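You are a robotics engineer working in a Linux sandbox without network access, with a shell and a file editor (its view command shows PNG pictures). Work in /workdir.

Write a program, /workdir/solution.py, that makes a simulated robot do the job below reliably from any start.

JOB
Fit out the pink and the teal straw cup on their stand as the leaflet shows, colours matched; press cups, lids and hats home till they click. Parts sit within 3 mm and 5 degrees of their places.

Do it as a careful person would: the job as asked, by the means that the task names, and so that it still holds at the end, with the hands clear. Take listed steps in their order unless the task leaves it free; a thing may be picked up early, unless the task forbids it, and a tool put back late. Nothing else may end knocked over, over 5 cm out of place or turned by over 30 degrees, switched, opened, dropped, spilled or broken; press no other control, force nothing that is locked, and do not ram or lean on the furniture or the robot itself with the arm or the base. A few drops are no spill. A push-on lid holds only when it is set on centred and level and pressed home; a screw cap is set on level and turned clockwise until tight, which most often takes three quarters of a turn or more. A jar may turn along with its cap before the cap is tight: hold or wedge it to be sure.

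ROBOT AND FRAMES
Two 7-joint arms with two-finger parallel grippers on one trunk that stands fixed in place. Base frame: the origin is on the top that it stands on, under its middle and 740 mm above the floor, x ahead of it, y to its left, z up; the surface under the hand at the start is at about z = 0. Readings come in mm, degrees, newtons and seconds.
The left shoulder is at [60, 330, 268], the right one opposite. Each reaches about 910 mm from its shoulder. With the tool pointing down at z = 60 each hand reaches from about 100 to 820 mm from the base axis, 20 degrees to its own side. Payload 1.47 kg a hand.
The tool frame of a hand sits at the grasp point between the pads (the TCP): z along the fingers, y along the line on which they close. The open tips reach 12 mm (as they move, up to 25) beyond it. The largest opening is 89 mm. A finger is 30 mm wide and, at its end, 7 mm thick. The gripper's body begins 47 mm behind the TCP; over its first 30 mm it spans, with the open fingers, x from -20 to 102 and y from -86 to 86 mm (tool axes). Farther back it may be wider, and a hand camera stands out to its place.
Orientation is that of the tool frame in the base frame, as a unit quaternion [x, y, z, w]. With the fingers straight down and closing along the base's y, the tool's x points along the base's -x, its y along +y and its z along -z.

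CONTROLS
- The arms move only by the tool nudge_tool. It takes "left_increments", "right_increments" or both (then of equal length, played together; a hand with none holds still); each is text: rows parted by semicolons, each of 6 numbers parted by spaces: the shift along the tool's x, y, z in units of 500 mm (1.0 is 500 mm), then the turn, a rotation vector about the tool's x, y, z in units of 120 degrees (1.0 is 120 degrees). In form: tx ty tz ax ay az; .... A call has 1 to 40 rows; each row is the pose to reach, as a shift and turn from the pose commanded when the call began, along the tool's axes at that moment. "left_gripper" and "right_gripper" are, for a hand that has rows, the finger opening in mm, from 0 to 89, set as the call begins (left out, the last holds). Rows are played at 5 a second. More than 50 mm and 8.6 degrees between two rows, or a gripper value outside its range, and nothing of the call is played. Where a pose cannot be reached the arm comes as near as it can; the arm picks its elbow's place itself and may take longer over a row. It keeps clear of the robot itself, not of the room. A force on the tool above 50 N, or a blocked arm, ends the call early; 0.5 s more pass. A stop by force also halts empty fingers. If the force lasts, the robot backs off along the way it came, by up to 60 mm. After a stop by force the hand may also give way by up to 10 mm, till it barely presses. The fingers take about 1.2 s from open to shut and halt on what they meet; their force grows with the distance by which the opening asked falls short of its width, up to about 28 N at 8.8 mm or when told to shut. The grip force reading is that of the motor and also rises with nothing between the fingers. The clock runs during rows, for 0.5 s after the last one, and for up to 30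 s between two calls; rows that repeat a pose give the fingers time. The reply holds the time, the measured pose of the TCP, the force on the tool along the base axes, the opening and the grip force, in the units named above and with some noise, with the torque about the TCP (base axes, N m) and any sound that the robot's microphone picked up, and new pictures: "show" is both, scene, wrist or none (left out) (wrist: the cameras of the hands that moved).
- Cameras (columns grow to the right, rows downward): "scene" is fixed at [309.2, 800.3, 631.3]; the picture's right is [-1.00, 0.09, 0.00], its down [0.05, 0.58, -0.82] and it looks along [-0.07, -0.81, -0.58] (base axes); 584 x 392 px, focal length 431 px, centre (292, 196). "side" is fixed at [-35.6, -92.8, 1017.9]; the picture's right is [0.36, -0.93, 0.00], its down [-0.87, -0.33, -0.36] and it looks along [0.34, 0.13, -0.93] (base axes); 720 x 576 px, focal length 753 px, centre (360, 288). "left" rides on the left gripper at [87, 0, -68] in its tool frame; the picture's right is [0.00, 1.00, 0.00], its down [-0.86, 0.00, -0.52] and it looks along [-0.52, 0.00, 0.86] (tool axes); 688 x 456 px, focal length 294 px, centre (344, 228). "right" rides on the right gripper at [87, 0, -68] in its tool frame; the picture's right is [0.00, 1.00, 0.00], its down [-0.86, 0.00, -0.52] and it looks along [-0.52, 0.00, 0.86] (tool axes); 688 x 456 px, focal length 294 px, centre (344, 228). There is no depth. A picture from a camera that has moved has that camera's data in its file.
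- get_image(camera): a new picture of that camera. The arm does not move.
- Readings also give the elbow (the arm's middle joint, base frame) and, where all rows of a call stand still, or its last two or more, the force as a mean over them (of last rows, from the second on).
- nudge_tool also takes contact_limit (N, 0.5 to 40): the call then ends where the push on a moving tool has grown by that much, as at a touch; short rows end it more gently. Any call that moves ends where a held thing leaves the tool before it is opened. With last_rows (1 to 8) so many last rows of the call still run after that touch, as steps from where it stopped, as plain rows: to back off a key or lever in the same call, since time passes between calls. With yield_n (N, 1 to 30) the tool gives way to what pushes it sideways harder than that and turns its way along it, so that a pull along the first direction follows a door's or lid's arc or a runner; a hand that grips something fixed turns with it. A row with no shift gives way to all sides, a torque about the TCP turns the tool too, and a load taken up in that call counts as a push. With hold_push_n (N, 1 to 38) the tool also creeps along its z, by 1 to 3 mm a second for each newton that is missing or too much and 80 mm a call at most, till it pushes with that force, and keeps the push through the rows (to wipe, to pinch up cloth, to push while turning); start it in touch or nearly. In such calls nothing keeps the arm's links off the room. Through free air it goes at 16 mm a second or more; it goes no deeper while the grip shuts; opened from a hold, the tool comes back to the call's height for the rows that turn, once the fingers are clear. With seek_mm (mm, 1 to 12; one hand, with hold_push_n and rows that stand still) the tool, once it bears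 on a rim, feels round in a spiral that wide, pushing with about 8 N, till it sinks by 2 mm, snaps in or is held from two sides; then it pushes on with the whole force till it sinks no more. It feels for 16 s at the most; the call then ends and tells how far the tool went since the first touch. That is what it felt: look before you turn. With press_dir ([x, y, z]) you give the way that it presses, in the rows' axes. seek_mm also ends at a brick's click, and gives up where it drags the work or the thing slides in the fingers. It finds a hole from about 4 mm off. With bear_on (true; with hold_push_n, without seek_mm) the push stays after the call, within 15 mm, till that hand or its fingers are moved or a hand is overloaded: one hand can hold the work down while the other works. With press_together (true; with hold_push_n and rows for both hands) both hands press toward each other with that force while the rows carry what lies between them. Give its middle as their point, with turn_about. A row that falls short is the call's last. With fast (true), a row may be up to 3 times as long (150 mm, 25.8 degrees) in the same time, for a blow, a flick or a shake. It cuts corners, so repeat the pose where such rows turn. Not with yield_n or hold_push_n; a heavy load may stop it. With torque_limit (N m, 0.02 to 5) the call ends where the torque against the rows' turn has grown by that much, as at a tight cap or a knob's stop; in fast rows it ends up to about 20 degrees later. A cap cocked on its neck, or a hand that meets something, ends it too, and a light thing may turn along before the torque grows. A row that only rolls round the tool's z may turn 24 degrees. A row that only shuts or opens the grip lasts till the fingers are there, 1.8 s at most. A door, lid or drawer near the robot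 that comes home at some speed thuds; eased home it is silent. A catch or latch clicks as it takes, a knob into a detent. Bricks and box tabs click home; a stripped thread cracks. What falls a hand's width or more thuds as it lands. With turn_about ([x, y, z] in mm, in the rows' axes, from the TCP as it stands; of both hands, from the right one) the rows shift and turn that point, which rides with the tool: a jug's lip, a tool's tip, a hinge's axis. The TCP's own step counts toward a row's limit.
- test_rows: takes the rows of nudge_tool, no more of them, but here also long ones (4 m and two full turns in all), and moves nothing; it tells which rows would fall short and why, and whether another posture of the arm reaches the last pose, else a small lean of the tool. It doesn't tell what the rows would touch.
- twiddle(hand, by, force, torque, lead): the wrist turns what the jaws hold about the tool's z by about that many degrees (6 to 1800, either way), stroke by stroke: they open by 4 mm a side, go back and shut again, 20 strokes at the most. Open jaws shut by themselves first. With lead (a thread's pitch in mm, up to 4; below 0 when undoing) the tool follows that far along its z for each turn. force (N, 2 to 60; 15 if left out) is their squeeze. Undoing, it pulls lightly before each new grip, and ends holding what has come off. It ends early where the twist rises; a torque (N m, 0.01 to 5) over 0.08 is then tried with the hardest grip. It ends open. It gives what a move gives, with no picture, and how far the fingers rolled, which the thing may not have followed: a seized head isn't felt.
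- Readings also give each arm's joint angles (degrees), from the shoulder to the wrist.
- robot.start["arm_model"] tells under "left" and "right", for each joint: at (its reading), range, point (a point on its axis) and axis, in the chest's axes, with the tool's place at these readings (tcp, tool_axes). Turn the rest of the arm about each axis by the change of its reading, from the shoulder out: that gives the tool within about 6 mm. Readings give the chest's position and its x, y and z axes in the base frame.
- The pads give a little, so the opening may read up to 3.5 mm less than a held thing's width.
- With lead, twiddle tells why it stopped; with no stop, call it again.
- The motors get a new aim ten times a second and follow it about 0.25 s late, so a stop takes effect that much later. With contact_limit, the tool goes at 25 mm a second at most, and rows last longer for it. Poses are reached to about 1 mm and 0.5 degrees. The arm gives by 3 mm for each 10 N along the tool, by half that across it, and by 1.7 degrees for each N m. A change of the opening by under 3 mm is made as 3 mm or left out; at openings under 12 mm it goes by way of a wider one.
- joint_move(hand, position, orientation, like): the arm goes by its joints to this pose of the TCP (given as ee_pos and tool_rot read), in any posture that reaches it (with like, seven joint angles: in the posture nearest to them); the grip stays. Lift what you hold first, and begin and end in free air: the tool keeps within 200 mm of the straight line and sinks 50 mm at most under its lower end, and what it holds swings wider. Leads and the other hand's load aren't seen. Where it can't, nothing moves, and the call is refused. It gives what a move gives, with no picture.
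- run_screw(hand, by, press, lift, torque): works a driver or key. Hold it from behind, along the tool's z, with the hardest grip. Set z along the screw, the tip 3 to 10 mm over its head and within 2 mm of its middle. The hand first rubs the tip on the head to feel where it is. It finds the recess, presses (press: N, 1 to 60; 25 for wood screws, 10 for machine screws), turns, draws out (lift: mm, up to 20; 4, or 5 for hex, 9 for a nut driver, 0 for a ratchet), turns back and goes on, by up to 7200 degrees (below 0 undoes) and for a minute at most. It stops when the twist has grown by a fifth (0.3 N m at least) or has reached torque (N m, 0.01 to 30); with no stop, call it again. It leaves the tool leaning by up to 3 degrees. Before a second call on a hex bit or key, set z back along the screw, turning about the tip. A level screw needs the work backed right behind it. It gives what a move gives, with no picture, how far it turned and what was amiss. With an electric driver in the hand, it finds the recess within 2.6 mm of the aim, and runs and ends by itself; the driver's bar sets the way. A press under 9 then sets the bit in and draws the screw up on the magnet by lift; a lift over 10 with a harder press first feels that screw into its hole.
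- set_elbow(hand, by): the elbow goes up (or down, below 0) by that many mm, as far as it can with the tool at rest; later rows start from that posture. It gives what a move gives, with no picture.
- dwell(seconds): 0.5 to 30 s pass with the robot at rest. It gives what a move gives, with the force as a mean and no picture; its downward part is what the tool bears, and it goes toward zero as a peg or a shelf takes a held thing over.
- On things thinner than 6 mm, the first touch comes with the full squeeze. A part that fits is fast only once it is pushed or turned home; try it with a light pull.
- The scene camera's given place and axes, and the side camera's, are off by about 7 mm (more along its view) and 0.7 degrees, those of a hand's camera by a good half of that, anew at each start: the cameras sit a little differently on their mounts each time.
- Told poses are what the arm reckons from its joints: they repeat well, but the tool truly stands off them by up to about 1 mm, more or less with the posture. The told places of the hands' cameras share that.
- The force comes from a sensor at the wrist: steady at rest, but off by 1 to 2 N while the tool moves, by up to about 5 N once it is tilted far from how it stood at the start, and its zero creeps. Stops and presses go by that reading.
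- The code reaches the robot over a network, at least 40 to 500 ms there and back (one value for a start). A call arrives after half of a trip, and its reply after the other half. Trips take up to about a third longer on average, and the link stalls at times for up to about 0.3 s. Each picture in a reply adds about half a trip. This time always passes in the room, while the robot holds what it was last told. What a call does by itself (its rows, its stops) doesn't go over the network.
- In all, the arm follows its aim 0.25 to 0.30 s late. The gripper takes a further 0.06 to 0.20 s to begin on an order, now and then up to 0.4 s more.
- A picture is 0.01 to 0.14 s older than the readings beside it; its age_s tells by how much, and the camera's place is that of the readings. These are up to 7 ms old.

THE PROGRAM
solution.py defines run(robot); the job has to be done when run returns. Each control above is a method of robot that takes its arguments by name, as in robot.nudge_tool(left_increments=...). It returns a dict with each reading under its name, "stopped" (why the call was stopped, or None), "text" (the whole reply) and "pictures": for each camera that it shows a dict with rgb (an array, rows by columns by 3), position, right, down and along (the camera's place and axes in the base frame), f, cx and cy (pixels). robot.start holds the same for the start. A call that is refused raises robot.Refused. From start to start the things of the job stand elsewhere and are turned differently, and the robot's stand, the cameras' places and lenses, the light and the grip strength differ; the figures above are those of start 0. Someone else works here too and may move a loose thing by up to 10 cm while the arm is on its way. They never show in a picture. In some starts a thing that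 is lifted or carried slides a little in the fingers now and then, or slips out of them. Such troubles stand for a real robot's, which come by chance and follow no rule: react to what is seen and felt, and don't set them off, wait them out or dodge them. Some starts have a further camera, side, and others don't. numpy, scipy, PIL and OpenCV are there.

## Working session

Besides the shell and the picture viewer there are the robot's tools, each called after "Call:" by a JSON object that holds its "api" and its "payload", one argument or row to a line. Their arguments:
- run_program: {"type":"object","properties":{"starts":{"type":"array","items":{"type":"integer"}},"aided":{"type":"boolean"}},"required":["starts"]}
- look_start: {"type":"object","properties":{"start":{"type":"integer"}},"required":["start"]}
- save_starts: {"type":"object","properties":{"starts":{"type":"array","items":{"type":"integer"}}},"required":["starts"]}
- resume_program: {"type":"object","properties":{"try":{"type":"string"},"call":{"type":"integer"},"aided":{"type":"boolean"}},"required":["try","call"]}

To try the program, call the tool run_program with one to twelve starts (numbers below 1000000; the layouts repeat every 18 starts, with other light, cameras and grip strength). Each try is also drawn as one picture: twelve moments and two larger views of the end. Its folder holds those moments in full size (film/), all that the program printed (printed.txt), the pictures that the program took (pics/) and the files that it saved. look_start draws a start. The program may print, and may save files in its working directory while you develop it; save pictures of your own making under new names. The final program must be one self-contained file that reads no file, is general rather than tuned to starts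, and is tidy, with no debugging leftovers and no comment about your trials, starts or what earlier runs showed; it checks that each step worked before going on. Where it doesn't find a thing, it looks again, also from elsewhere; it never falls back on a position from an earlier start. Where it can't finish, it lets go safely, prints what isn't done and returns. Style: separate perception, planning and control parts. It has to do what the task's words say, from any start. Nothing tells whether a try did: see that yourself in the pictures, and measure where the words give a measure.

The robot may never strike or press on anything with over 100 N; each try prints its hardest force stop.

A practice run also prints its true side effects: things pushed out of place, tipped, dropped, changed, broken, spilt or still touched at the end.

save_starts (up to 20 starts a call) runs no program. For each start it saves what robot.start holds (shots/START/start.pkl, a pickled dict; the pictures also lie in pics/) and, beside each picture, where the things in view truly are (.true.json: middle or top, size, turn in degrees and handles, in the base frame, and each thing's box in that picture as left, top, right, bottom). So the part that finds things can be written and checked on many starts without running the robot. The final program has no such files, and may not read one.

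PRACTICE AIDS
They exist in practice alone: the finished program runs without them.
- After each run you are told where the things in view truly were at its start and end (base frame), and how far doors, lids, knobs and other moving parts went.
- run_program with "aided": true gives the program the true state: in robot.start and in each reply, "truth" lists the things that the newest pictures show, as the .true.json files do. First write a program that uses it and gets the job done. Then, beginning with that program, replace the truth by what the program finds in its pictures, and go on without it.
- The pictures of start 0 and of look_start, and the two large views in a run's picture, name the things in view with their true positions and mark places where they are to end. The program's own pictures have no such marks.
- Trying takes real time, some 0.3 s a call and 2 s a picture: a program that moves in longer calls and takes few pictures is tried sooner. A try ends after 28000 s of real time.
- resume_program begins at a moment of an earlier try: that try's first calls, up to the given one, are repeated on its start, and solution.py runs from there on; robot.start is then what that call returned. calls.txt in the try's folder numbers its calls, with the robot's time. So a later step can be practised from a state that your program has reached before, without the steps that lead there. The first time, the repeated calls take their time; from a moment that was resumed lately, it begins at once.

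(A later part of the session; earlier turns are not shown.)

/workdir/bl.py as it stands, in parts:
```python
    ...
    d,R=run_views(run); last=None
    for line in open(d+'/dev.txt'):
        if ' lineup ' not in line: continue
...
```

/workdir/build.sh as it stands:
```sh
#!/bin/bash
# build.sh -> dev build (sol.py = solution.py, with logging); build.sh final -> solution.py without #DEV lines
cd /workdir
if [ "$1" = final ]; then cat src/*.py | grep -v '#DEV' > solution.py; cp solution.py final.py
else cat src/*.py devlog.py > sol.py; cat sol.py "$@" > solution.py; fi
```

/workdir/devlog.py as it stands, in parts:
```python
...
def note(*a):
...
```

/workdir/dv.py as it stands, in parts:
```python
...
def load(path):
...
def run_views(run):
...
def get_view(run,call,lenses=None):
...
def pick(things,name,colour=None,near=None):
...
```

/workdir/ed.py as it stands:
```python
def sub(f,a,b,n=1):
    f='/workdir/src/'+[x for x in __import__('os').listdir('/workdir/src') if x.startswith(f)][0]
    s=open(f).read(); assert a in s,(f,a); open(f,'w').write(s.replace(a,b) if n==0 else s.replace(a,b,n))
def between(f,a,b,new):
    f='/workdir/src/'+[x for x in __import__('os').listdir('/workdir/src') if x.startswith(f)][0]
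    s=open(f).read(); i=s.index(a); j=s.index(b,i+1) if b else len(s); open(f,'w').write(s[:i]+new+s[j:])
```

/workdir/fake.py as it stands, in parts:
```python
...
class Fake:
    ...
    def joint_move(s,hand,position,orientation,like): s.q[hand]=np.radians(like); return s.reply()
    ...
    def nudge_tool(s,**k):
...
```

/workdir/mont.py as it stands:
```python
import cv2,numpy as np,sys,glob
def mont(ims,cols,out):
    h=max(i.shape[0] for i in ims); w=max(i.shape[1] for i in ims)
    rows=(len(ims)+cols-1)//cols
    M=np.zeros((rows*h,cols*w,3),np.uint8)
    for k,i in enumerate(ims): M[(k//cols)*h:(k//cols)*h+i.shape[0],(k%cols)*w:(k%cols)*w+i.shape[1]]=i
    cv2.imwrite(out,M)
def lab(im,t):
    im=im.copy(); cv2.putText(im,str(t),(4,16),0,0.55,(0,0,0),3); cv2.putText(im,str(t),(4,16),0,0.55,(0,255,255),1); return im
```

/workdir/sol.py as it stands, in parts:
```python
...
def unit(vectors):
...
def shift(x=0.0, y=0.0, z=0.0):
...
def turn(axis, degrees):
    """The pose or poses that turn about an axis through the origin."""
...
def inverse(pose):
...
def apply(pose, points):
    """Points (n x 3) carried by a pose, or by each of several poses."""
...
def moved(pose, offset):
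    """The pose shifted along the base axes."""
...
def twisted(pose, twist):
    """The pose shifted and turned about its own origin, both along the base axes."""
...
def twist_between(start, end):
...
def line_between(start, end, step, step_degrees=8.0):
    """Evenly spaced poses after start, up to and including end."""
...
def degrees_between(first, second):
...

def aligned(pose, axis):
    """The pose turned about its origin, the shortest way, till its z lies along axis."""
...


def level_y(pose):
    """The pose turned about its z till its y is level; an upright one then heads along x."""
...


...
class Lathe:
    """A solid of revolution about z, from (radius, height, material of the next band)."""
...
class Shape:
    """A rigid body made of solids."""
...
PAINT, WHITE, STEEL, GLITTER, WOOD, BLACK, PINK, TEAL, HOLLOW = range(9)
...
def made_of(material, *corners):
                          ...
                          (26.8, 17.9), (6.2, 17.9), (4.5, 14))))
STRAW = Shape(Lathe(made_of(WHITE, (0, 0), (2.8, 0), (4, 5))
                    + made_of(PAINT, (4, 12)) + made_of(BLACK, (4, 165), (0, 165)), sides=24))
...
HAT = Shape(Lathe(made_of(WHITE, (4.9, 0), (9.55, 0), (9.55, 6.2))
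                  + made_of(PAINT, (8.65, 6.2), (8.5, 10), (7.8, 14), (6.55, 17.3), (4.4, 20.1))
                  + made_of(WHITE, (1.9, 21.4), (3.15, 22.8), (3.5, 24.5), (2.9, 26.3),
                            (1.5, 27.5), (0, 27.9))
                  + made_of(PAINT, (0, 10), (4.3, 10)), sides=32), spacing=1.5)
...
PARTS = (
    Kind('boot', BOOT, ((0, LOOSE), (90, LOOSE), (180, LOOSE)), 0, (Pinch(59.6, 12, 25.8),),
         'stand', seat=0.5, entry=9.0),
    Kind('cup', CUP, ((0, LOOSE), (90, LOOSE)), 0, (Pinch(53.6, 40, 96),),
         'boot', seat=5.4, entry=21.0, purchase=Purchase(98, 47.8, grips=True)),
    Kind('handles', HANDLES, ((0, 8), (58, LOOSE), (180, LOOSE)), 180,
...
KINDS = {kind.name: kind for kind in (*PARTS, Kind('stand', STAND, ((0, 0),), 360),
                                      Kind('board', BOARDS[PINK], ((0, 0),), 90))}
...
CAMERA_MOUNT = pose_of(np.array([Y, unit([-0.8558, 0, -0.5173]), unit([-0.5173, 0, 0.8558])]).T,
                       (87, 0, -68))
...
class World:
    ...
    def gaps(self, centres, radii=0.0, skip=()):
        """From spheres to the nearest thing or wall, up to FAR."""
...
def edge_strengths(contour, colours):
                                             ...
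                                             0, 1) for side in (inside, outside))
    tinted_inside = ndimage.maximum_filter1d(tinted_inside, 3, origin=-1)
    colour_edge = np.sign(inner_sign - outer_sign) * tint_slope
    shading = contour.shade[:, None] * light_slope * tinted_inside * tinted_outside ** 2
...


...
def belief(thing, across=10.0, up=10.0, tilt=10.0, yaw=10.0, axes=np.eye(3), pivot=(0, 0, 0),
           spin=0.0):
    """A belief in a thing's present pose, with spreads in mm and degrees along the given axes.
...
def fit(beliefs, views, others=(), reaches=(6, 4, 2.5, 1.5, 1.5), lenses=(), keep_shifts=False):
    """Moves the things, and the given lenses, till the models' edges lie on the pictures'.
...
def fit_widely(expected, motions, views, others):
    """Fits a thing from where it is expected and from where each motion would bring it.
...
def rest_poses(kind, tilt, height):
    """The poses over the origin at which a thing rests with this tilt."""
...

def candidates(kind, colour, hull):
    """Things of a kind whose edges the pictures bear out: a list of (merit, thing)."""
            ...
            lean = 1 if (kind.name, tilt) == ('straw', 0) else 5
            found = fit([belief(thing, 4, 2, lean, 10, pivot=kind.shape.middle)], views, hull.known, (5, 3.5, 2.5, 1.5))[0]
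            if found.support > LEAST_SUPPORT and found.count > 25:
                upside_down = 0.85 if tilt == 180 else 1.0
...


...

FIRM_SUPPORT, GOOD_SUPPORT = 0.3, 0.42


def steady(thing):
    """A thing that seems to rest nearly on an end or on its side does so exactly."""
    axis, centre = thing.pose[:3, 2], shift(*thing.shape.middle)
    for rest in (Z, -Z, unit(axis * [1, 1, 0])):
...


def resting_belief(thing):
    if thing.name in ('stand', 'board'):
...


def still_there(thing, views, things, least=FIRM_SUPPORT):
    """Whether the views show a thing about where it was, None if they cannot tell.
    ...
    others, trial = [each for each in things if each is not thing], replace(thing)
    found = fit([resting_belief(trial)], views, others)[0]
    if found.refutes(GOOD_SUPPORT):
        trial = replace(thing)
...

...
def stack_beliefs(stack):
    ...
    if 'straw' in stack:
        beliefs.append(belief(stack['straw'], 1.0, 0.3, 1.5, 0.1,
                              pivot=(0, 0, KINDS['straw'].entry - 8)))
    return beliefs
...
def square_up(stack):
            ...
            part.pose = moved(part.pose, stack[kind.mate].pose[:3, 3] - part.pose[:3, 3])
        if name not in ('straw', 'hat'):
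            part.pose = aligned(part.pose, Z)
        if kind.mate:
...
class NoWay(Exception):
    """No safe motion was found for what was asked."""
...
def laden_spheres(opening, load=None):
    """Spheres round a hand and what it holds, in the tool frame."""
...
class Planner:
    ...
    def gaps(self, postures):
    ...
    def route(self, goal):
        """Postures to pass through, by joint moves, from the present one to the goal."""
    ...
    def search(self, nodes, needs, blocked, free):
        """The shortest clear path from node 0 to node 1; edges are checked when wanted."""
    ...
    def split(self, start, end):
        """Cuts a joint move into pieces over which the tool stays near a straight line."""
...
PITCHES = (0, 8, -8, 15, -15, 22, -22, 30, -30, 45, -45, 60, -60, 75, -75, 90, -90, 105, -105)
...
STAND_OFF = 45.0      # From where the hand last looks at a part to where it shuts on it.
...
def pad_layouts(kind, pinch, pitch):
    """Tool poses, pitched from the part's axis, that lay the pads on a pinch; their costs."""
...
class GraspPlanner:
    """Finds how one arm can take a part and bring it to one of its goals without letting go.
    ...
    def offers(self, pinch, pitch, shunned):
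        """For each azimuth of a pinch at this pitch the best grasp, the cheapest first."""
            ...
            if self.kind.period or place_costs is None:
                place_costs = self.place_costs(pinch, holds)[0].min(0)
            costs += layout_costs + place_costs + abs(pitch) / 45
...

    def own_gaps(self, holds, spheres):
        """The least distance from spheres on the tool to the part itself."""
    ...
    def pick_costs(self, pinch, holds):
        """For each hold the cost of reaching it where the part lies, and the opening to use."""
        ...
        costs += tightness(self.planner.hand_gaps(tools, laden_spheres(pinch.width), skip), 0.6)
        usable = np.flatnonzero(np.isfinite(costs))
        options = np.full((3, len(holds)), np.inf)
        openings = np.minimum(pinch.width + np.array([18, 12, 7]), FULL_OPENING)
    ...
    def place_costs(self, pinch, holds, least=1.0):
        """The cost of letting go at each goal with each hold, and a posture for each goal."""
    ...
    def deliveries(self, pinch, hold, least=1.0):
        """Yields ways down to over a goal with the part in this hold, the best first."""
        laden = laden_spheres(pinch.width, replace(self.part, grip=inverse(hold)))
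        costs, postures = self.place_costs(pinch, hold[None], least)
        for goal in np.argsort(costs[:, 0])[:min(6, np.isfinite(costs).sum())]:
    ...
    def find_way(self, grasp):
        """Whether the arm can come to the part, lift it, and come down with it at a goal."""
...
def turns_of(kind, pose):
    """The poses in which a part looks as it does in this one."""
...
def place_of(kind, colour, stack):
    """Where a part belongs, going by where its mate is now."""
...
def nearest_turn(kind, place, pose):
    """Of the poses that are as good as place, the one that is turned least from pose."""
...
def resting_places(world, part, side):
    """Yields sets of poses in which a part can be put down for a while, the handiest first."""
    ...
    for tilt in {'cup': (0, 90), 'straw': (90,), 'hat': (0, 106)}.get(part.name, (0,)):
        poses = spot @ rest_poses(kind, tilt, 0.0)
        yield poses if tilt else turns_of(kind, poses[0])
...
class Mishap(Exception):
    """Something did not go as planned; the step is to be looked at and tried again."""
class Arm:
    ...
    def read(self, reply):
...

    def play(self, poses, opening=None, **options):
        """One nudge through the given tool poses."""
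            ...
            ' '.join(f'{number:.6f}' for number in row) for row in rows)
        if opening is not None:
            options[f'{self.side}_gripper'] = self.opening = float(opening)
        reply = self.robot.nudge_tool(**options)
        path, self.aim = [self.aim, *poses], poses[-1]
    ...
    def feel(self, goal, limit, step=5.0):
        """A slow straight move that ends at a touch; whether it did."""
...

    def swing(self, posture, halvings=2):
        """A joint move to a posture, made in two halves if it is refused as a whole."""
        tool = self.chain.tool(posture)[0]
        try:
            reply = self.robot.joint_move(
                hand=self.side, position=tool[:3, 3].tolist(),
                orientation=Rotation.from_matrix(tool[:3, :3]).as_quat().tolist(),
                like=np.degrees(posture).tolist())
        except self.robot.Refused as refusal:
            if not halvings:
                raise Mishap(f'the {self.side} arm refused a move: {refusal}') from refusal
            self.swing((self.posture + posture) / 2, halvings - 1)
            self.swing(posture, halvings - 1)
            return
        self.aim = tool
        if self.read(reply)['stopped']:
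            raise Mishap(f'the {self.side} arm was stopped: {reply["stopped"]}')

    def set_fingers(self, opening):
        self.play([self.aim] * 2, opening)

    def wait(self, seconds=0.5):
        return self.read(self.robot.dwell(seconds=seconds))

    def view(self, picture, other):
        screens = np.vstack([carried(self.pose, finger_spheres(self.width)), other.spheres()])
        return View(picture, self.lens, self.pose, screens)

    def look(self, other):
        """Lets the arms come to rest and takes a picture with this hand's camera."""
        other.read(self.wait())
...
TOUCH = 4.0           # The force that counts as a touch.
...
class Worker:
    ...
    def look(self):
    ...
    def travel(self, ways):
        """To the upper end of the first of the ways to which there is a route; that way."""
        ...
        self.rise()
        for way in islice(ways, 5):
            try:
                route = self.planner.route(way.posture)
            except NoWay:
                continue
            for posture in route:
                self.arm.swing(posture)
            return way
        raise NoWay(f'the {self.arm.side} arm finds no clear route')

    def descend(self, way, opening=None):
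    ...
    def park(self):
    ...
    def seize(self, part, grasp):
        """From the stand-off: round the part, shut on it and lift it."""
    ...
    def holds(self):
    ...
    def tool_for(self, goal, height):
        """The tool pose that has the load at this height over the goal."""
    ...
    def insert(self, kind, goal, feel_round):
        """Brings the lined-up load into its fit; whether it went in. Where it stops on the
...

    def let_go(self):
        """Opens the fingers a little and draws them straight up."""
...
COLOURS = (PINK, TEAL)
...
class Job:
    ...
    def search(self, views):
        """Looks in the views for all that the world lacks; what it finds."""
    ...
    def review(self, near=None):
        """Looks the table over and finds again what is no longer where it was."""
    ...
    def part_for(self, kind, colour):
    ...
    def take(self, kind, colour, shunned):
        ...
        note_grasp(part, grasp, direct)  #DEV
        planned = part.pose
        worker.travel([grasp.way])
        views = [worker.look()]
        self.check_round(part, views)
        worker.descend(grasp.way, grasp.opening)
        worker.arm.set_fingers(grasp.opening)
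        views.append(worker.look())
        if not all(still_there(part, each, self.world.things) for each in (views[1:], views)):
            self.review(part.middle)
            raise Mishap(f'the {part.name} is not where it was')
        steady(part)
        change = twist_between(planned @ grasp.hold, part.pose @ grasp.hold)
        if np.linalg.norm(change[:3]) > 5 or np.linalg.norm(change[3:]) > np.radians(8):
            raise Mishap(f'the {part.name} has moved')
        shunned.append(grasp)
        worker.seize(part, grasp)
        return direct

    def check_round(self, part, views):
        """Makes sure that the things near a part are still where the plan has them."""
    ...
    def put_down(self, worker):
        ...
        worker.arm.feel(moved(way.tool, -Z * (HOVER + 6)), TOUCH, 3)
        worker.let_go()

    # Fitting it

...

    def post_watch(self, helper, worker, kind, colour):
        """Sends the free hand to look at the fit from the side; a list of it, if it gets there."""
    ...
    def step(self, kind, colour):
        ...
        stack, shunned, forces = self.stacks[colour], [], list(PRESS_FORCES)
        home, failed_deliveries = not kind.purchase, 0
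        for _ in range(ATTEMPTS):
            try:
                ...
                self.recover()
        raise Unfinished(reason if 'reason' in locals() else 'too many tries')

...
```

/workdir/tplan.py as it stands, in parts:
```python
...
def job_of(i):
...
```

```bash
cd /workdir && cat > e2.py <<'E'
from ed import *
sub('40',"""    tinted_inside = ndimage.maximum_filter1d(tinted_inside, 3, origin=-1)
""","")
between('20',"STRAW = Shape(","CHARM = ","""STRAW = Shape(Lathe(made_of(WHITE, (0, 0), (2.8, 0), (3.75, 5)) + made_of(PAINT, (3.75, 12))
                    + made_of(BLACK, (3.75, 165), (0, 165)), sides=24))
""")
# the straw hangs on the lid's hole
sub('47',"""        beliefs.append(belief(stack['straw'], 1.0, 0.3, 1.5, 0.1,
                              pivot=(0, 0, KINDS['straw'].entry - 8)))""",
"""        upright = replace(stack['straw'], pose=about(stack['straw'].pose, STRAW_PIVOT, Z))
        beliefs.append(replace(belief(upright, 0.6, 0.3, 1.0, 0.1, pivot=STRAW_PIVOT),
                               thing=stack['straw']))""")
sub('47',"""        if name not in ('straw', 'hat'):
""","""        if name == 'straw':
            part.pose = moved(part.pose, stack['lid'].middle - apply(part.pose, STRAW_PIVOT))
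        elif name != 'hat':
""")
sub('47',"""FIRM_SUPPORT, GOOD_SUPPORT = 0.3, 0.42
""","""FIRM_SUPPORT, GOOD_SUPPORT = 0.3, 0.42
STRAW_PIVOT = Z * 110   # Where a fitted straw passes through the lid.
""")
between('47',"    axis, centre = thing.pose","def resting_belief","""    axis = thing.pose[:3, 2]
    for rest in (Z, -Z, unit(axis * [1, 1, 0])):
        if thing.name != 'straw' and degrees_between(axis, rest) < 3:
            thing.pose = aligned(thing.pose, rest, thing.shape.middle)


""")
sub('47',"about(stack['straw'].pose, STRAW_PIVOT, Z)","aligned(stack['straw'].pose, Z, STRAW_PIVOT)")
between('10',"def aligned(","def level_y","""def aligned(pose, axis, pivot=(0, 0, 0)):
    \"\"\"The pose turned about a point of its own, the shortest way, till its z lies along axis.\"\"\"
    spin = unit(np.cross(pose[:3, 2], axis)) * np.radians(degrees_between(pose[:3, 2], axis))
    return twisted(pose @ shift(*pivot), np.r_[0, 0, 0, spin]) @ inverse(shift(*pivot))


""")
sub('47',"apply(part.pose, STRAW_PIVOT))","apply(part.pose, [STRAW_PIVOT])[0])")
# end for end
sub('45',"def candidates(",'''def reversals(thing):
    """If a part lies on its side, the motion that turns its coloured body end for end."""
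    edges = thing.shape.edges
    heights = edges.point[np.isin(edges.materials, (PAINT, GLITTER)).any(1), 2]
    if abs(thing.pose[2, 2]) > 0.2 or not len(heights):
        return []
    centre = apply(thing.pose, [Z * (heights.min() + heights.max()) / 2])[0]
    return [shift(*centre) @ turn(Z, 180) @ shift(*-centre)]


def candidates(''')
sub('45',"""            found = fit([belief(thing, 4, 2, lean, 10, pivot=kind.shape.middle)], views, hull.known, (5, 3.5, 2.5, 1.5))[0]
""","""            found = fit_widely(belief(thing, 4, 2, lean, 10, pivot=kind.shape.middle),
                               reversals(thing), views, hull.known)
""")
sub('47',"""    found = fit([resting_belief(trial)], views, others)[0]
""","""    found = fit_widely(resting_belief(trial), reversals(trial), views, others)
""")
E
python3 e2.py && ./build.sh && cat > t.py <<'E'
from dv import *
M.note=lambda *a:None
import re
for run in ('016_start116','016_start113','016_start110','016_start114','016_start115'):
  d,R=run_views(run)
  for line in open(d+'/dev.txt'):
    if 'GRASP <cup' in line and re.search(r' t(8|9)\d',line):
        c0=int(line.split()[0][1:]); cs=[c for c in R if c0<c<c0+16][:2]
        col=PINK if 'cupp' in line else TEAL
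        for c in cs:
            v,th=get_view(run,c); cup=pick(th,'cup',col); o=[t for t in th if t is not cup]; out=[]
            for m in [np.eye(4)]+reversals(cup):
                t=replace(cup,pose=m@cup.pose); f=fit([resting_belief(t)],[v],o,(6,4,2.5,1.5))[0]; out.append(f'{f.support:.2f}/{f.count} m{f.merit:.2f}')
            print(run,c,out)
E
python3 t.py; python3 bl.py 016_start114 016_start122 016_start113 016_start109 | grep -E 'charm|hat|straw|^\['
```

```text
016_start116 105 ['0.08/282 m0.45', '0.09/205 m0.46']
016_start116 109 ['0.19/98 m0.77', '0.17/147 m0.75']
016_start116 126 ['0.63/148 m2.84', '0.72/143 m3.20']
016_start116 130 ['0.62/179 m2.92', '0.72/171 m3.37']
016_start116 409 ['0.76/150 m3.41', '0.62/150 m2.79']
016_start116 413 ['0.65/186 m3.12', '0.53/181 m2.54']
016_start113 160 ['0.11/158 m0.49', '0.12/154 m0.52']
016_start113 164 ['0.12/165 m0.54', '0.12/168 m0.57']
016_start113 181 ['0.57/258 m3.03', '0.50/203 m2.47']
016_start113 185 ['0.40/302 m2.21', '0.36/215 m1.78']
016_start113 235 ['0.75/139 m3.30', '0.64/148 m2.85']
016_start113 239 ['0.71/180 m3.37', '0.57/180 m2.73']
016_start110 105 ['0.09/252 m0.48', '0.08/192 m0.40']
016_start110 111 ['0.22/95 m0.85', '0.16/127 m0.68']
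016_start110 128 ['0.60/260 m3.19', '0.49/204 m2.44']
016_start110 132 ['0.51/300 m2.84', '0.49/215 m2.43']
016_start110 187 ['0.68/160 m3.12', '0.56/158 m2.57']
016_start110 191 ['0.59/188 m2.83', '0.54/190 m2.58']
016_start114 158 ['0.60/155 m2.72', '0.58/154 m2.64']
016_start114 162 ['0.68/182 m3.26', '0.63/181 m3.00']
016_start115 152 ['0.19/155 m0.86', '0.17/150 m0.78']
016_start115 156 ['0.12/187 m0.58', '0.12/188 m0.59']
016_start115 179 ['0.67/156 m3.06', '0.53/150 m2.39']
016_start115 183 ['0.63/188 m3.01', '0.52/189 m2.52']
tart114 384 straw 2 [-0.6 -0.2 -0.8] tilt 0.2/0 0.80/177 0.66/549 0.61/404 1.8s
tart114 421 straw 2 [ 0.5  0.3 -0.1] tilt 0.5/0 0.61/182 0.68/636 0.53/446 1.8s
tart114 466 charm 2 [-0.5  0.3  1.1] tilt 1.1/0 0.48/301 0.64/537 0.56/493 0.52/97 6.8s
tart114 511 charm 2 [0.8 0.3 1.5] tilt 1.2/0 0.55/301 0.63/521 0.52/424 0.37/80 7.0s
tart114 520 charm 2 [0.3 0.1 0.7] tilt 0.2/2 0.57/297 0.63/516 0.52/427 0.37/75 2.4s
tart114 577 hat 2 [-0.2  0.8  1. ] tilt 1.2/1 0.52/155 0.66/316 0.54/318 0.77/79 5.5s
tart114 616 hat 2 [-0.4  1.8  1. ] tilt 0.5/1 0.56/138 0.73/527 0.49/255 0.43/57 2.1s
tart122 506 straw 2 [-0.5  0.4 -0.3] tilt 0.2/0 0.78/173 0.58/600 0.53/444 1.8s
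tart122 551 straw 2 [ 0.3 -0.6  0.4] tilt 0.4/0 0.59/177 0.53/750 0.42/426 1.9s
tart122 592 charm 2 [-0.5  0.3  0.4] tilt 1.9/0 0.48/159 0.55/330 0.60/419 0.59/98 7.4s
tart122 635 charm 2 [ 0.3 -0.   1.4] tilt 1.7/0 0.41/328 0.61/629 0.47/448 0.50/76 7.7s
tart113 477 straw 2 [ 0.  -0.8 -0.4] tilt 0.3/0 0.78/177 0.65/651 0.59/404 2.0s
tart113 517 straw 2 [-0.   0.2 -0.5] tilt 0.4/0 0.55/178 0.68/724 0.48/443 2.0s
tart113 554 charm 2 [0.3 1.1 0.4] tilt 0.4/0 0.59/304 0.65/586 0.57/497 0.67/98 2.5s
tart109 560 straw 2 [-0.7  0.3  0.2] tilt 0.4/0 0.86/185 0.64/555 0.54/430 1.9s
tart109 565 straw 2 [-0.5  1.4 -0.1] tilt 0.4/1 0.84/181 0.64/551 0.56/441 1.9s
tart109 612 straw 2 [ 0.2 -0.1 -0.3] tilt 1.0/1 0.55/181 0.64/584 0.45/440 1.8s
tart109 654 charm 2 [0.9 0.2 0.3] tilt 4.6/4 0.62/315 0.72/514 0.52/450 0.61/78 2.3s
tart109 659 charm 2 [0.2 0.  0.6] tilt 0.3/1 0.64/311 0.71/516 0.50/438 0.63/68 2.4s
[0.65308022 0.59223671 0.72834923]
```

```bash
cd /workdir && cat > e2.py <<'E'
from ed import *
between('60',"    def swing(","    def set_fingers",'''    def swing(self, posture, halvings=2):
        """A joint move to a posture. One that is refused, as happens close to the robot's own
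        body, is made in halves, and a short piece by rows along the same path."""
        tool = self.chain.tool(posture)[0]
        try:
            reply = self.robot.joint_move(
                hand=self.side, position=tool[:3, 3].tolist(),
                orientation=Rotation.from_matrix(tool[:3, :3]).as_quat().tolist(),
                like=np.degrees(posture).tolist())
        except self.robot.Refused:
            if halvings:
                self.swing((self.posture + posture) / 2, halvings - 1)
                self.swing(posture, halvings - 1)
            else:
                self.trace(posture)
            return
        self.aim = tool
        if self.read(reply)['stopped']:
            raise Mishap(f'the {self.side} arm was stopped: {reply["stopped"]}')

    def trace(self, posture):
        """Leads the tool along the path of a joint move, if the arm can follow it."""
        stops = [self.aim, *self.chain.tool(np.linspace(self.posture, posture, 5)[1:])]
        poses = np.vstack([line_between(*ends, 20.0) for ends in zip(stops, stops[1:])])
        if len(poses) > 40 or 'short' in self.robot.test_rows(**self.rows(poses))['text']:
            raise NoWay(f'the {self.side} arm cannot get there')
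        if self.play(poses)['stopped'] or np.abs(self.posture - posture).max() > np.radians(30):
            raise NoWay(f'the {self.side} arm did not get there')

''')
between('60',"    def play(","        if opening is not None:",'''    def rows(self, poses):
        """Tool poses, written as a nudge takes them."""
        steps = inverse(self.aim) @ np.array(poses)
        rows = np.c_[steps[:, :3, 3] / 500,
                     Rotation.from_matrix(steps[:, :3, :3]).as_rotvec(degrees=True) / 120]
        return {f'{self.side}_increments': ';'.join(
            ' '.join(f'{number:.6f}' for number in row) for row in rows)}

    def play(self, poses, opening=None, **options):
        """One nudge through the given tool poses."""
''')
sub('60',"reply = self.robot.nudge_tool(**options)","reply = self.robot.nudge_tool(**self.rows(poses), **options)")
between('70',"        for way in islice(ways, 5):","        raise NoWay(f'the {self.arm.side} arm finds","""        for way in islice(ways, 5):
            try:
                for posture in self.planner.route(way.posture):
                    self.arm.swing(posture)
                return way
            except NoWay as trouble:  #DEV
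                note('no way:', trouble)  #DEV
            except NoWay:
                continue
""")
sub('70',"    def let_go(self):",'''    def carry_to(self, goal):
        """Lifts the load a little and sets it down gently at a goal close by."""
        self.arm.feel(self.tool_for(goal, 2), TOUCH, 2)
        self.arm.feel(self.tool_for(goal, 0), TOUCH, 2)

    def let_go(self):''')
sub('55',"""        usable = np.flatnonzero(np.isfinite(costs))
        options = np.full((3""","""        eyes = (tools @ shift(z=-STAND_OFF) @ CAMERA_MOUNT)[:, :3, 3]
        sights = np.linspace(self.part.middle, eyes, 12)[1:]
        costs += 2 * (self.planner.world.gaps(sights, skip=skip).min(0) < 1)
        usable = np.flatnonzero(np.isfinite(costs))
        options = np.full((3""")
between('80',"        planned = part.pose\n","        return direct","""        planned = part.pose
        shunned.append(grasp)
        worker.travel([grasp.way])
        views = [worker.look()]
        self.check_round(part, views)
        worker.descend(grasp.way, grasp.opening)
        worker.arm.set_fingers(grasp.opening)
        views.append(worker.look())
        verdicts = {still_there(part, each, self.world.things) for each in (views[1:], views)}
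        if False in verdicts or True not in verdicts:
            self.review(part.middle)
            raise Mishap(f'the {part.name} is not seen where it was')
        steady(part)
        change = twist_between(planned @ grasp.hold, part.pose @ grasp.hold)
        if np.linalg.norm(change[:3]) > 5 or np.linalg.norm(change[3:]) > np.radians(8):
            shunned.pop()
            raise Mishap(f'the {part.name} has moved')
        worker.seize(part, grasp)
""")
sub('80',"""        worker.let_go()
        part.pose = goal
""","""        if kind.name == 'hat' and arm.clicked:
            goal = self.stand_up_straw(worker, stack)
        worker.let_go()
        part.pose = goal
""")
sub('80',"    def post_watch(",'''    def stand_up_straw(self, worker, stack):
        """Sets a straw upright in its lid by the hat, which is fast on it; the hat's place."""
        stack['straw'].pose = place_of(KINDS['straw'], None, stack)
        goal = nearest_turn(KINDS['hat'], place_of(KINDS['hat'], None, stack), worker.arm.load.pose)
        worker.carry_to(goal)
        return goal

    def post_watch(''')
sub('80',"""        home, failed_deliveries = not kind.purchase, 0
""","""        home, failed_deliveries, reason = not kind.purchase, 0, 'too many tries'
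""")
sub('80',"""reason if 'reason' in locals() else 'too many tries'""","reason")
E
python3 e2.py && ./build.sh && python3 - <<'E'
import re
s=open('/workdir/devlog.py').read()
print([l for l in s.split('\n') if 'side = k.get' in l])
E
timeout 500 python3 tplan.py hat 2 14
```

```text
["            side = k.get('hand') or next((a.split('_')[0] for a in k if 'increments' in a), None) or s.__dict__.get('side'); s.side = side"]
2 hatp: NOWAY [ 175. -371.    7.] t106 15s | hatt:l c8.3 p60 3s
14 hatp: NOWAY [ 333. -395.   15.] t106 3s | hatt:l c11.1 p0 4s
```

```bash
cd /workdir && cat > e2.py <<'E'
from ed import *
between('55',"PITCHES = ","PAD_HALF","""PITCHES = (0, *(sign * pitch for pitch in (8, 15, 22, *range(30, 151, 15)) for sign in (1, -1)))
""")
E
python3 e2.py && ./build.sh && cat > t2.py <<'E'
from tplan import *
M.note=lambda *a:None
for i,c in ((2,PINK),(14,PINK),(7,TEAL))[int(sys.argv[1])::2]:
    job=job_of(i)
    for kind in PARTS[:-1]:
        for k in COLOURS:
            part=job.part_for(kind,k); part.pose=place_of(kind,k,job.stacks[k]); job.stacks[k][kind.name]=part
    kind=KINDS['hat']; part=job.part_for(kind,c); mid=part.middle
    for yaw in range(0,360,45):
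        part.pose=shift(*mid)@turn(Z,yaw)@turn(Y,106)@shift(*-HAT.middle); low=apply(part.pose,HAT.edges.point)[:,2].min(); part.pose=moved(part.pose,Z*((8 if mid[2]>10 else 0)-low))
        t0=time.time()
        try:
            w,g,direct=job.plan_take(part,kind,c,[]); t=part.pose@g.hold
            print(i,mid.round(),yaw,w.arm.side,direct,f'c{g.cost:.1f} p{degrees_between(g.hold[:3,2],-Z):.0f} lean{degrees_between(t[:3,2],-Z):.0f} {time.time()-t0:.0f}s',flush=True)
        except NoWay: print(i,mid.round(),yaw,'NOWAY',f'{time.time()-t0:.0f}s',flush=True)
E
(timeout 550 python3 t2.py 0 > o0.txt &  timeout 550 python3 t2.py 1 > o1.txt; wait); cat o0.txt o1.txt
```

```text
2 [ 175. -371.    7.] 0 right True c10.2 p60 lean46 7s
2 [ 175. -371.    7.] 45 right True c15.0 p45 lean63 7s
2 [ 175. -371.    7.] 90 NOWAY 31s
2 [ 175. -371.    7.] 135 NOWAY 23s
2 [ 175. -371.    7.] 180 NOWAY 22s
2 [ 175. -371.    7.] 225 NOWAY 23s
2 [ 175. -371.    7.] 270 NOWAY 24s
2 [ 175. -371.    7.] 315 right True c12.0 p60 lean48 4s
7 [144. 406.   7.] 0 left True c13.6 p60 lean48 4s
7 [144. 406.   7.] 45 left True c12.0 p45 lean63 4s
7 [144. 406.   7.] 90 NOWAY 23s
7 [144. 406.   7.] 135 NOWAY 21s
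7 [144. 406.   7.] 180 NOWAY 14s
7 [144. 406.   7.] 225 NOWAY 21s
7 [144. 406.   7.] 270 NOWAY 21s
7 [144. 406.   7.] 315 NOWAY 21s
14 [ 333. -395.   15.] 0 right True c8.6 p90 lean16 8s
14 [ 333. -395.   15.] 45 right True c9.1 p90 lean16 7s
14 [ 333. -395.   15.] 90 NOWAY 5s
14 [ 333. -395.   15.] 135 NOWAY 5s
14 [ 333. -395.   15.] 180 right True c10.7 p105 lean1 3s
14 [ 333. -395.   15.] 225 NOWAY 4s
14 [ 333. -395.   15.] 270 right True c11.2 p105 lean1 4s
14 [ 333. -395.   15.] 315 right True c8.1 p90 lean16 6s
```

```bash
cd /workdir && cat > t2.py <<'E'
from tplan import *
M.note=lambda *a:None
i,c=2,PINK
job=job_of(i)
for kind in PARTS[:-1]:
    for k in COLOURS:
        part=job.part_for(kind,k); part.pose=place_of(kind,k,job.stacks[k]); job.stacks[k][kind.name]=part
kind=KINDS['hat']; part=job.part_for(kind,c); mid=part.middle
for yaw in (180,135,90):
    part.pose=shift(*mid)@turn(Z,yaw)@turn(Y,106)@shift(*-HAT.middle); low=apply(part.pose,HAT.edges.point)[:,2].min(); part.pose=level_y(moved(part.pose,-Z*low))
    job.left.park()
    goals=list(resting_places(job.world,part,'right'))[1]
    g=GraspPlanner(job.right.planner,part,goals,0); pinch=kind.pinches[0]
    for pitch in PITCHES:
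        if pitch<0: continue
        lay,lc=pad_layouts(kind,pinch,pitch); n=0; pl=np.inf
        for fr in turn(Z,pinch.azimuths):
            if (part.pose@fr@lay[0])[2,2]<0.1:
                cs=g.pick_costs(pinch,fr@lay)[0]; n+=np.isfinite(cs).any()
                if np.isfinite(cs).any(): pl=min(pl,(cs+g.place_costs(pinch,fr@lay)[0].min(0)).min())
        of=g.offers(pinch,pitch,[])
        if n: print(yaw,pitch,n,round(pl,1),[(round(o.cost,1),g.find_way(o) if np.isfinite(o.cost) else '') for o in of])
E
timeout 550 python3 t2.py; python3 - <<'E'
import sys; sys.path.insert(0,'/workdir')
from tr import truth
import numpy as np
for i in range(18):
    print(i,[(t['name'].split()[0][0]+t['name'].split()[-1],t['centre'][:2],t['tilt'],round(float(np.hypot(t['centre'][0]-60,abs(t['centre'][1])-330)))) for t in truth(i) if np.hypot(t['centre'][0]-60,abs(t['centre'][1])-330)<200 and 'board' not in t['name']])
E
```

```text
180 75 3 inf []
180 90 3 inf []
180 105 3 inf []
180 120 3 inf []
180 135 3 inf []
180 150 3 inf []
135 75 3 inf []
135 90 2 inf []
135 105 3 inf []
135 120 3 inf []
135 135 3 inf []
135 150 3 inf []
90 75 3 inf []
90 90 3 inf []
90 105 3 inf []
90 120 3 inf []
90 135 3 inf []
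90 150 3 inf []
0 [('pboot', [151.0, -158.0], 0, 195), ('scharm', [178.0, -229.0], 0, 155), ('scharm', [188.0, 330.0], 0, 128), ('phat', [200.0, -284.0], 107, 147), ('that', [225.0, 377.0], 106, 172)]
1 [('scharm', [235.0, 330.0], 0, 175)]
2 [('scharm', [238.0, -320.0], 0, 178), ('scharm', [210.0, 245.0], 0, 172), ('tcup', [239.0, 326.0], 90, 179), ('phat', [175.0, -371.0], 106, 122)]
3 [('tboot', [225.0, 256.0], 0, 181), ('scharm', [238.0, -270.0], 0, 188), ('scharm', [238.0, 330.0], 0, 178), ('phat', [238.0, -345.0], 0, 179)]
4 [('scharm', [238.0, -270.0], 0, 188), ('scharm', [239.0, 279.0], 0, 186), ('that', [239.0, 354.0], 0, 181)]
5 [('tboot', [217.0, 453.0], 0, 199), ('scharm', [239.0, 380.0], 0, 186), ('phat', [207.0, -237.0], 107, 174), ('tlid', [244.0, 269.0], 0, 194)]
6 [('scharm', [238.0, -270.0], 0, 188), ('scharm', [211.0, 280.0], 0, 159)]
7 [('tboot', [193.0, 255.0], 0, 153), ('scharm', [202.0, -222.0], 0, 178), ('scharm', [188.0, 330.0], 0, 128), ('phat', [242.0, -274.0], 107, 190), ('that', [144.0, 406.0], 106, 113)]
8 [('pboot', [209.0, -252.0], 0, 168), ('scharm', [205.0, -327.0], 0, 145), ('phat', [223.0, -379.0], 107, 170), ('that', [215.0, 312.0], 106, 156)]
9 [('scharm', [249.0, 341.0], 0, 189), ('that', [211.0, 236.0], 106, 178)]
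10 [('tboot', [217.0, 258.0], 0, 173), ('scharm', [237.0, 357.0], 0, 179), ('pcup', [230.0, -253.0], 90, 187), ('that', [218.0, 397.0], 106, 172)]
11 [('scharm', [242.0, -268.0], 0, 192), ('tcup', [253.0, 339.0], 90, 193)]
12 [('scharm', [240.0, -293.0], 0, 184), ('scharm', [238.0, 280.0], 0, 185), ('that', [228.0, 331.0], 107, 168)]
13 [('scharm', [238.0, -253.0], 0, 194), ('scharm', [250.0, 273.0], 0, 198), ('phat', [228.0, -327.0], 0, 168), ('that', [205.0, 353.0], 63, 147)]
14 [('pboot', [179.0, -184.0], 14, 188), ('scharm', [179.0, -319.0], 0, 120), ('scharm', [202.0, 222.0], 0, 178), ('that', [201.0, 297.0], 0, 145)]
15 [('tboot', [231.0, 279.0], 0, 178), ('scharm', [245.0, 380.0], 0, 192), ('that', [219.0, 431.0], 106, 188)]
16 [('tboot', [243.0, 255.0], 0, 198), ('scharm', [221.0, -226.0], 0, 192), ('scharm', [238.0, 330.0], 0, 178), ('phat', [208.0, -300.0], 0, 151), ('that', [180.0, 396.0], 106, 137)]
17 [('tboot', [214.0, 251.0], 0, 173), ('scharm', [207.0, 326.0], 0, 147), ('that', [255.0, 355.0], 106, 197)]
```

```bash
cd /workdir && cat > e2.py <<'E'
from ed import *
sub('55',"""                place_costs = self.place_costs(pinch, holds)[0].min(0)""","""                place_costs = self.place_costs(pinch, self.squared(holds))[0].min(0)""")
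sub('55',"""    def own_gaps(""",'''    def squared(self, holds):
        """Holds on a round part, turned about its axis till they close along its y."""
        if self.kind.period:
            return holds
        return turn(Z, np.degrees(np.arctan2(holds[..., 0, 1], holds[..., 1, 1]))) @ holds

    def own_gaps(''')
sub('55',"""        laden = laden_spheres(pinch.width, replace(self.part, grip=inverse(hold)))
        costs, postures""","""        hold = self.squared(hold)
        laden = laden_spheres(pinch.width, replace(self.part, grip=inverse(hold)))
        costs, postures""")
between('55',"        poses = spot @ rest_poses(kind, tilt, 0.0)",None,"""        pose = level_y(rest_poses(kind, tilt, 0.0)[0])
        yield (np.vstack([spot @ turn(Z, np.arange(0, 360, 30)) @ pose @ roll
                          for roll in turn(Z, (0, 180))])
               if tilt else turns_of(kind, spot @ pose))
""")
E
python3 e2.py && ./build.sh && cat > t2.py <<'E'
from tplan import *
M.note=lambda *a:None
for i,c in ((2,PINK),(14,PINK),(7,TEAL))[int(sys.argv[1])::2]:
    job=job_of(i)
    for kind in PARTS[:-1]:
        for k in COLOURS:
            part=job.part_for(kind,k); part.pose=place_of(kind,k,job.stacks[k]); job.stacks[k][kind.name]=part
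    kind=KINDS['hat']; part=job.part_for(kind,c); mid=part.middle
    for yaw in range(45,360,45):
        part.pose=shift(*mid)@turn(Z,yaw)@turn(Y,106)@shift(*-HAT.middle); low=apply(part.pose,HAT.edges.point)[:,2].min(); part.pose=moved(part.pose,Z*((8 if mid[2]>10 else 0)-low))
        t0=time.time()
        try:
            w,g,direct=job.plan_take(part,kind,c,[]); t=part.pose@g.hold
            print(i,mid.round(),yaw,w.arm.side,direct,f'c{g.cost:.1f} p{degrees_between(g.hold[:3,2],-Z):.0f} lean{degrees_between(t[:3,2],-Z):.0f} {time.time()-t0:.0f}s',flush=True)
        except NoWay: print(i,mid.round(),yaw,'NOWAY',f'{time.time()-t0:.0f}s',flush=True)
E
(timeout 570 python3 t2.py 0 > o0.txt &  timeout 570 python3 t2.py 1 > o1.txt; wait); cat o0.txt o1.txt
```

```text
2 [ 175. -371.    7.] 45 right True c15.0 p45 lean63 7s
2 [ 175. -371.    7.] 90 NOWAY 32s
2 [ 175. -371.    7.] 135 right False c10.3 p135 lean29 25s
2 [ 175. -371.    7.] 180 right False c8.7 p135 lean29 26s
2 [ 175. -371.    7.] 225 right False c17.2 p150 lean45 28s
2 [ 175. -371.    7.] 270 NOWAY 29s
2 [ 175. -371.    7.] 315 right True c12.0 p60 lean48 5s
7 [144. 406.   7.] 45 left True c12.0 p45 lean63 5s
7 [144. 406.   7.] 90 NOWAY 26s
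7 [144. 406.   7.] 135 NOWAY 26s
7 [144. 406.   7.] 180 NOWAY 18s
7 [144. 406.   7.] 225 left False c12.7 p135 lean32 27s
7 [144. 406.   7.] 270 left False c15.5 p150 lean45 27s
7 [144. 406.   7.] 315 NOWAY 27s
14 [ 333. -395.   15.] 45 right True c9.1 p90 lean16 6s
14 [ 333. -395.   15.] 90 NOWAY 5s
14 [ 333. -395.   15.] 135 NOWAY 5s
14 [ 333. -395.   15.] 180 right True c10.7 p105 lean1 3s
14 [ 333. -395.   15.] 225 NOWAY 4s
14 [ 333. -395.   15.] 270 right True c11.2 p105 lean1 4s
14 [ 333. -395.   15.] 315 right True c8.1 p90 lean16 6s
```

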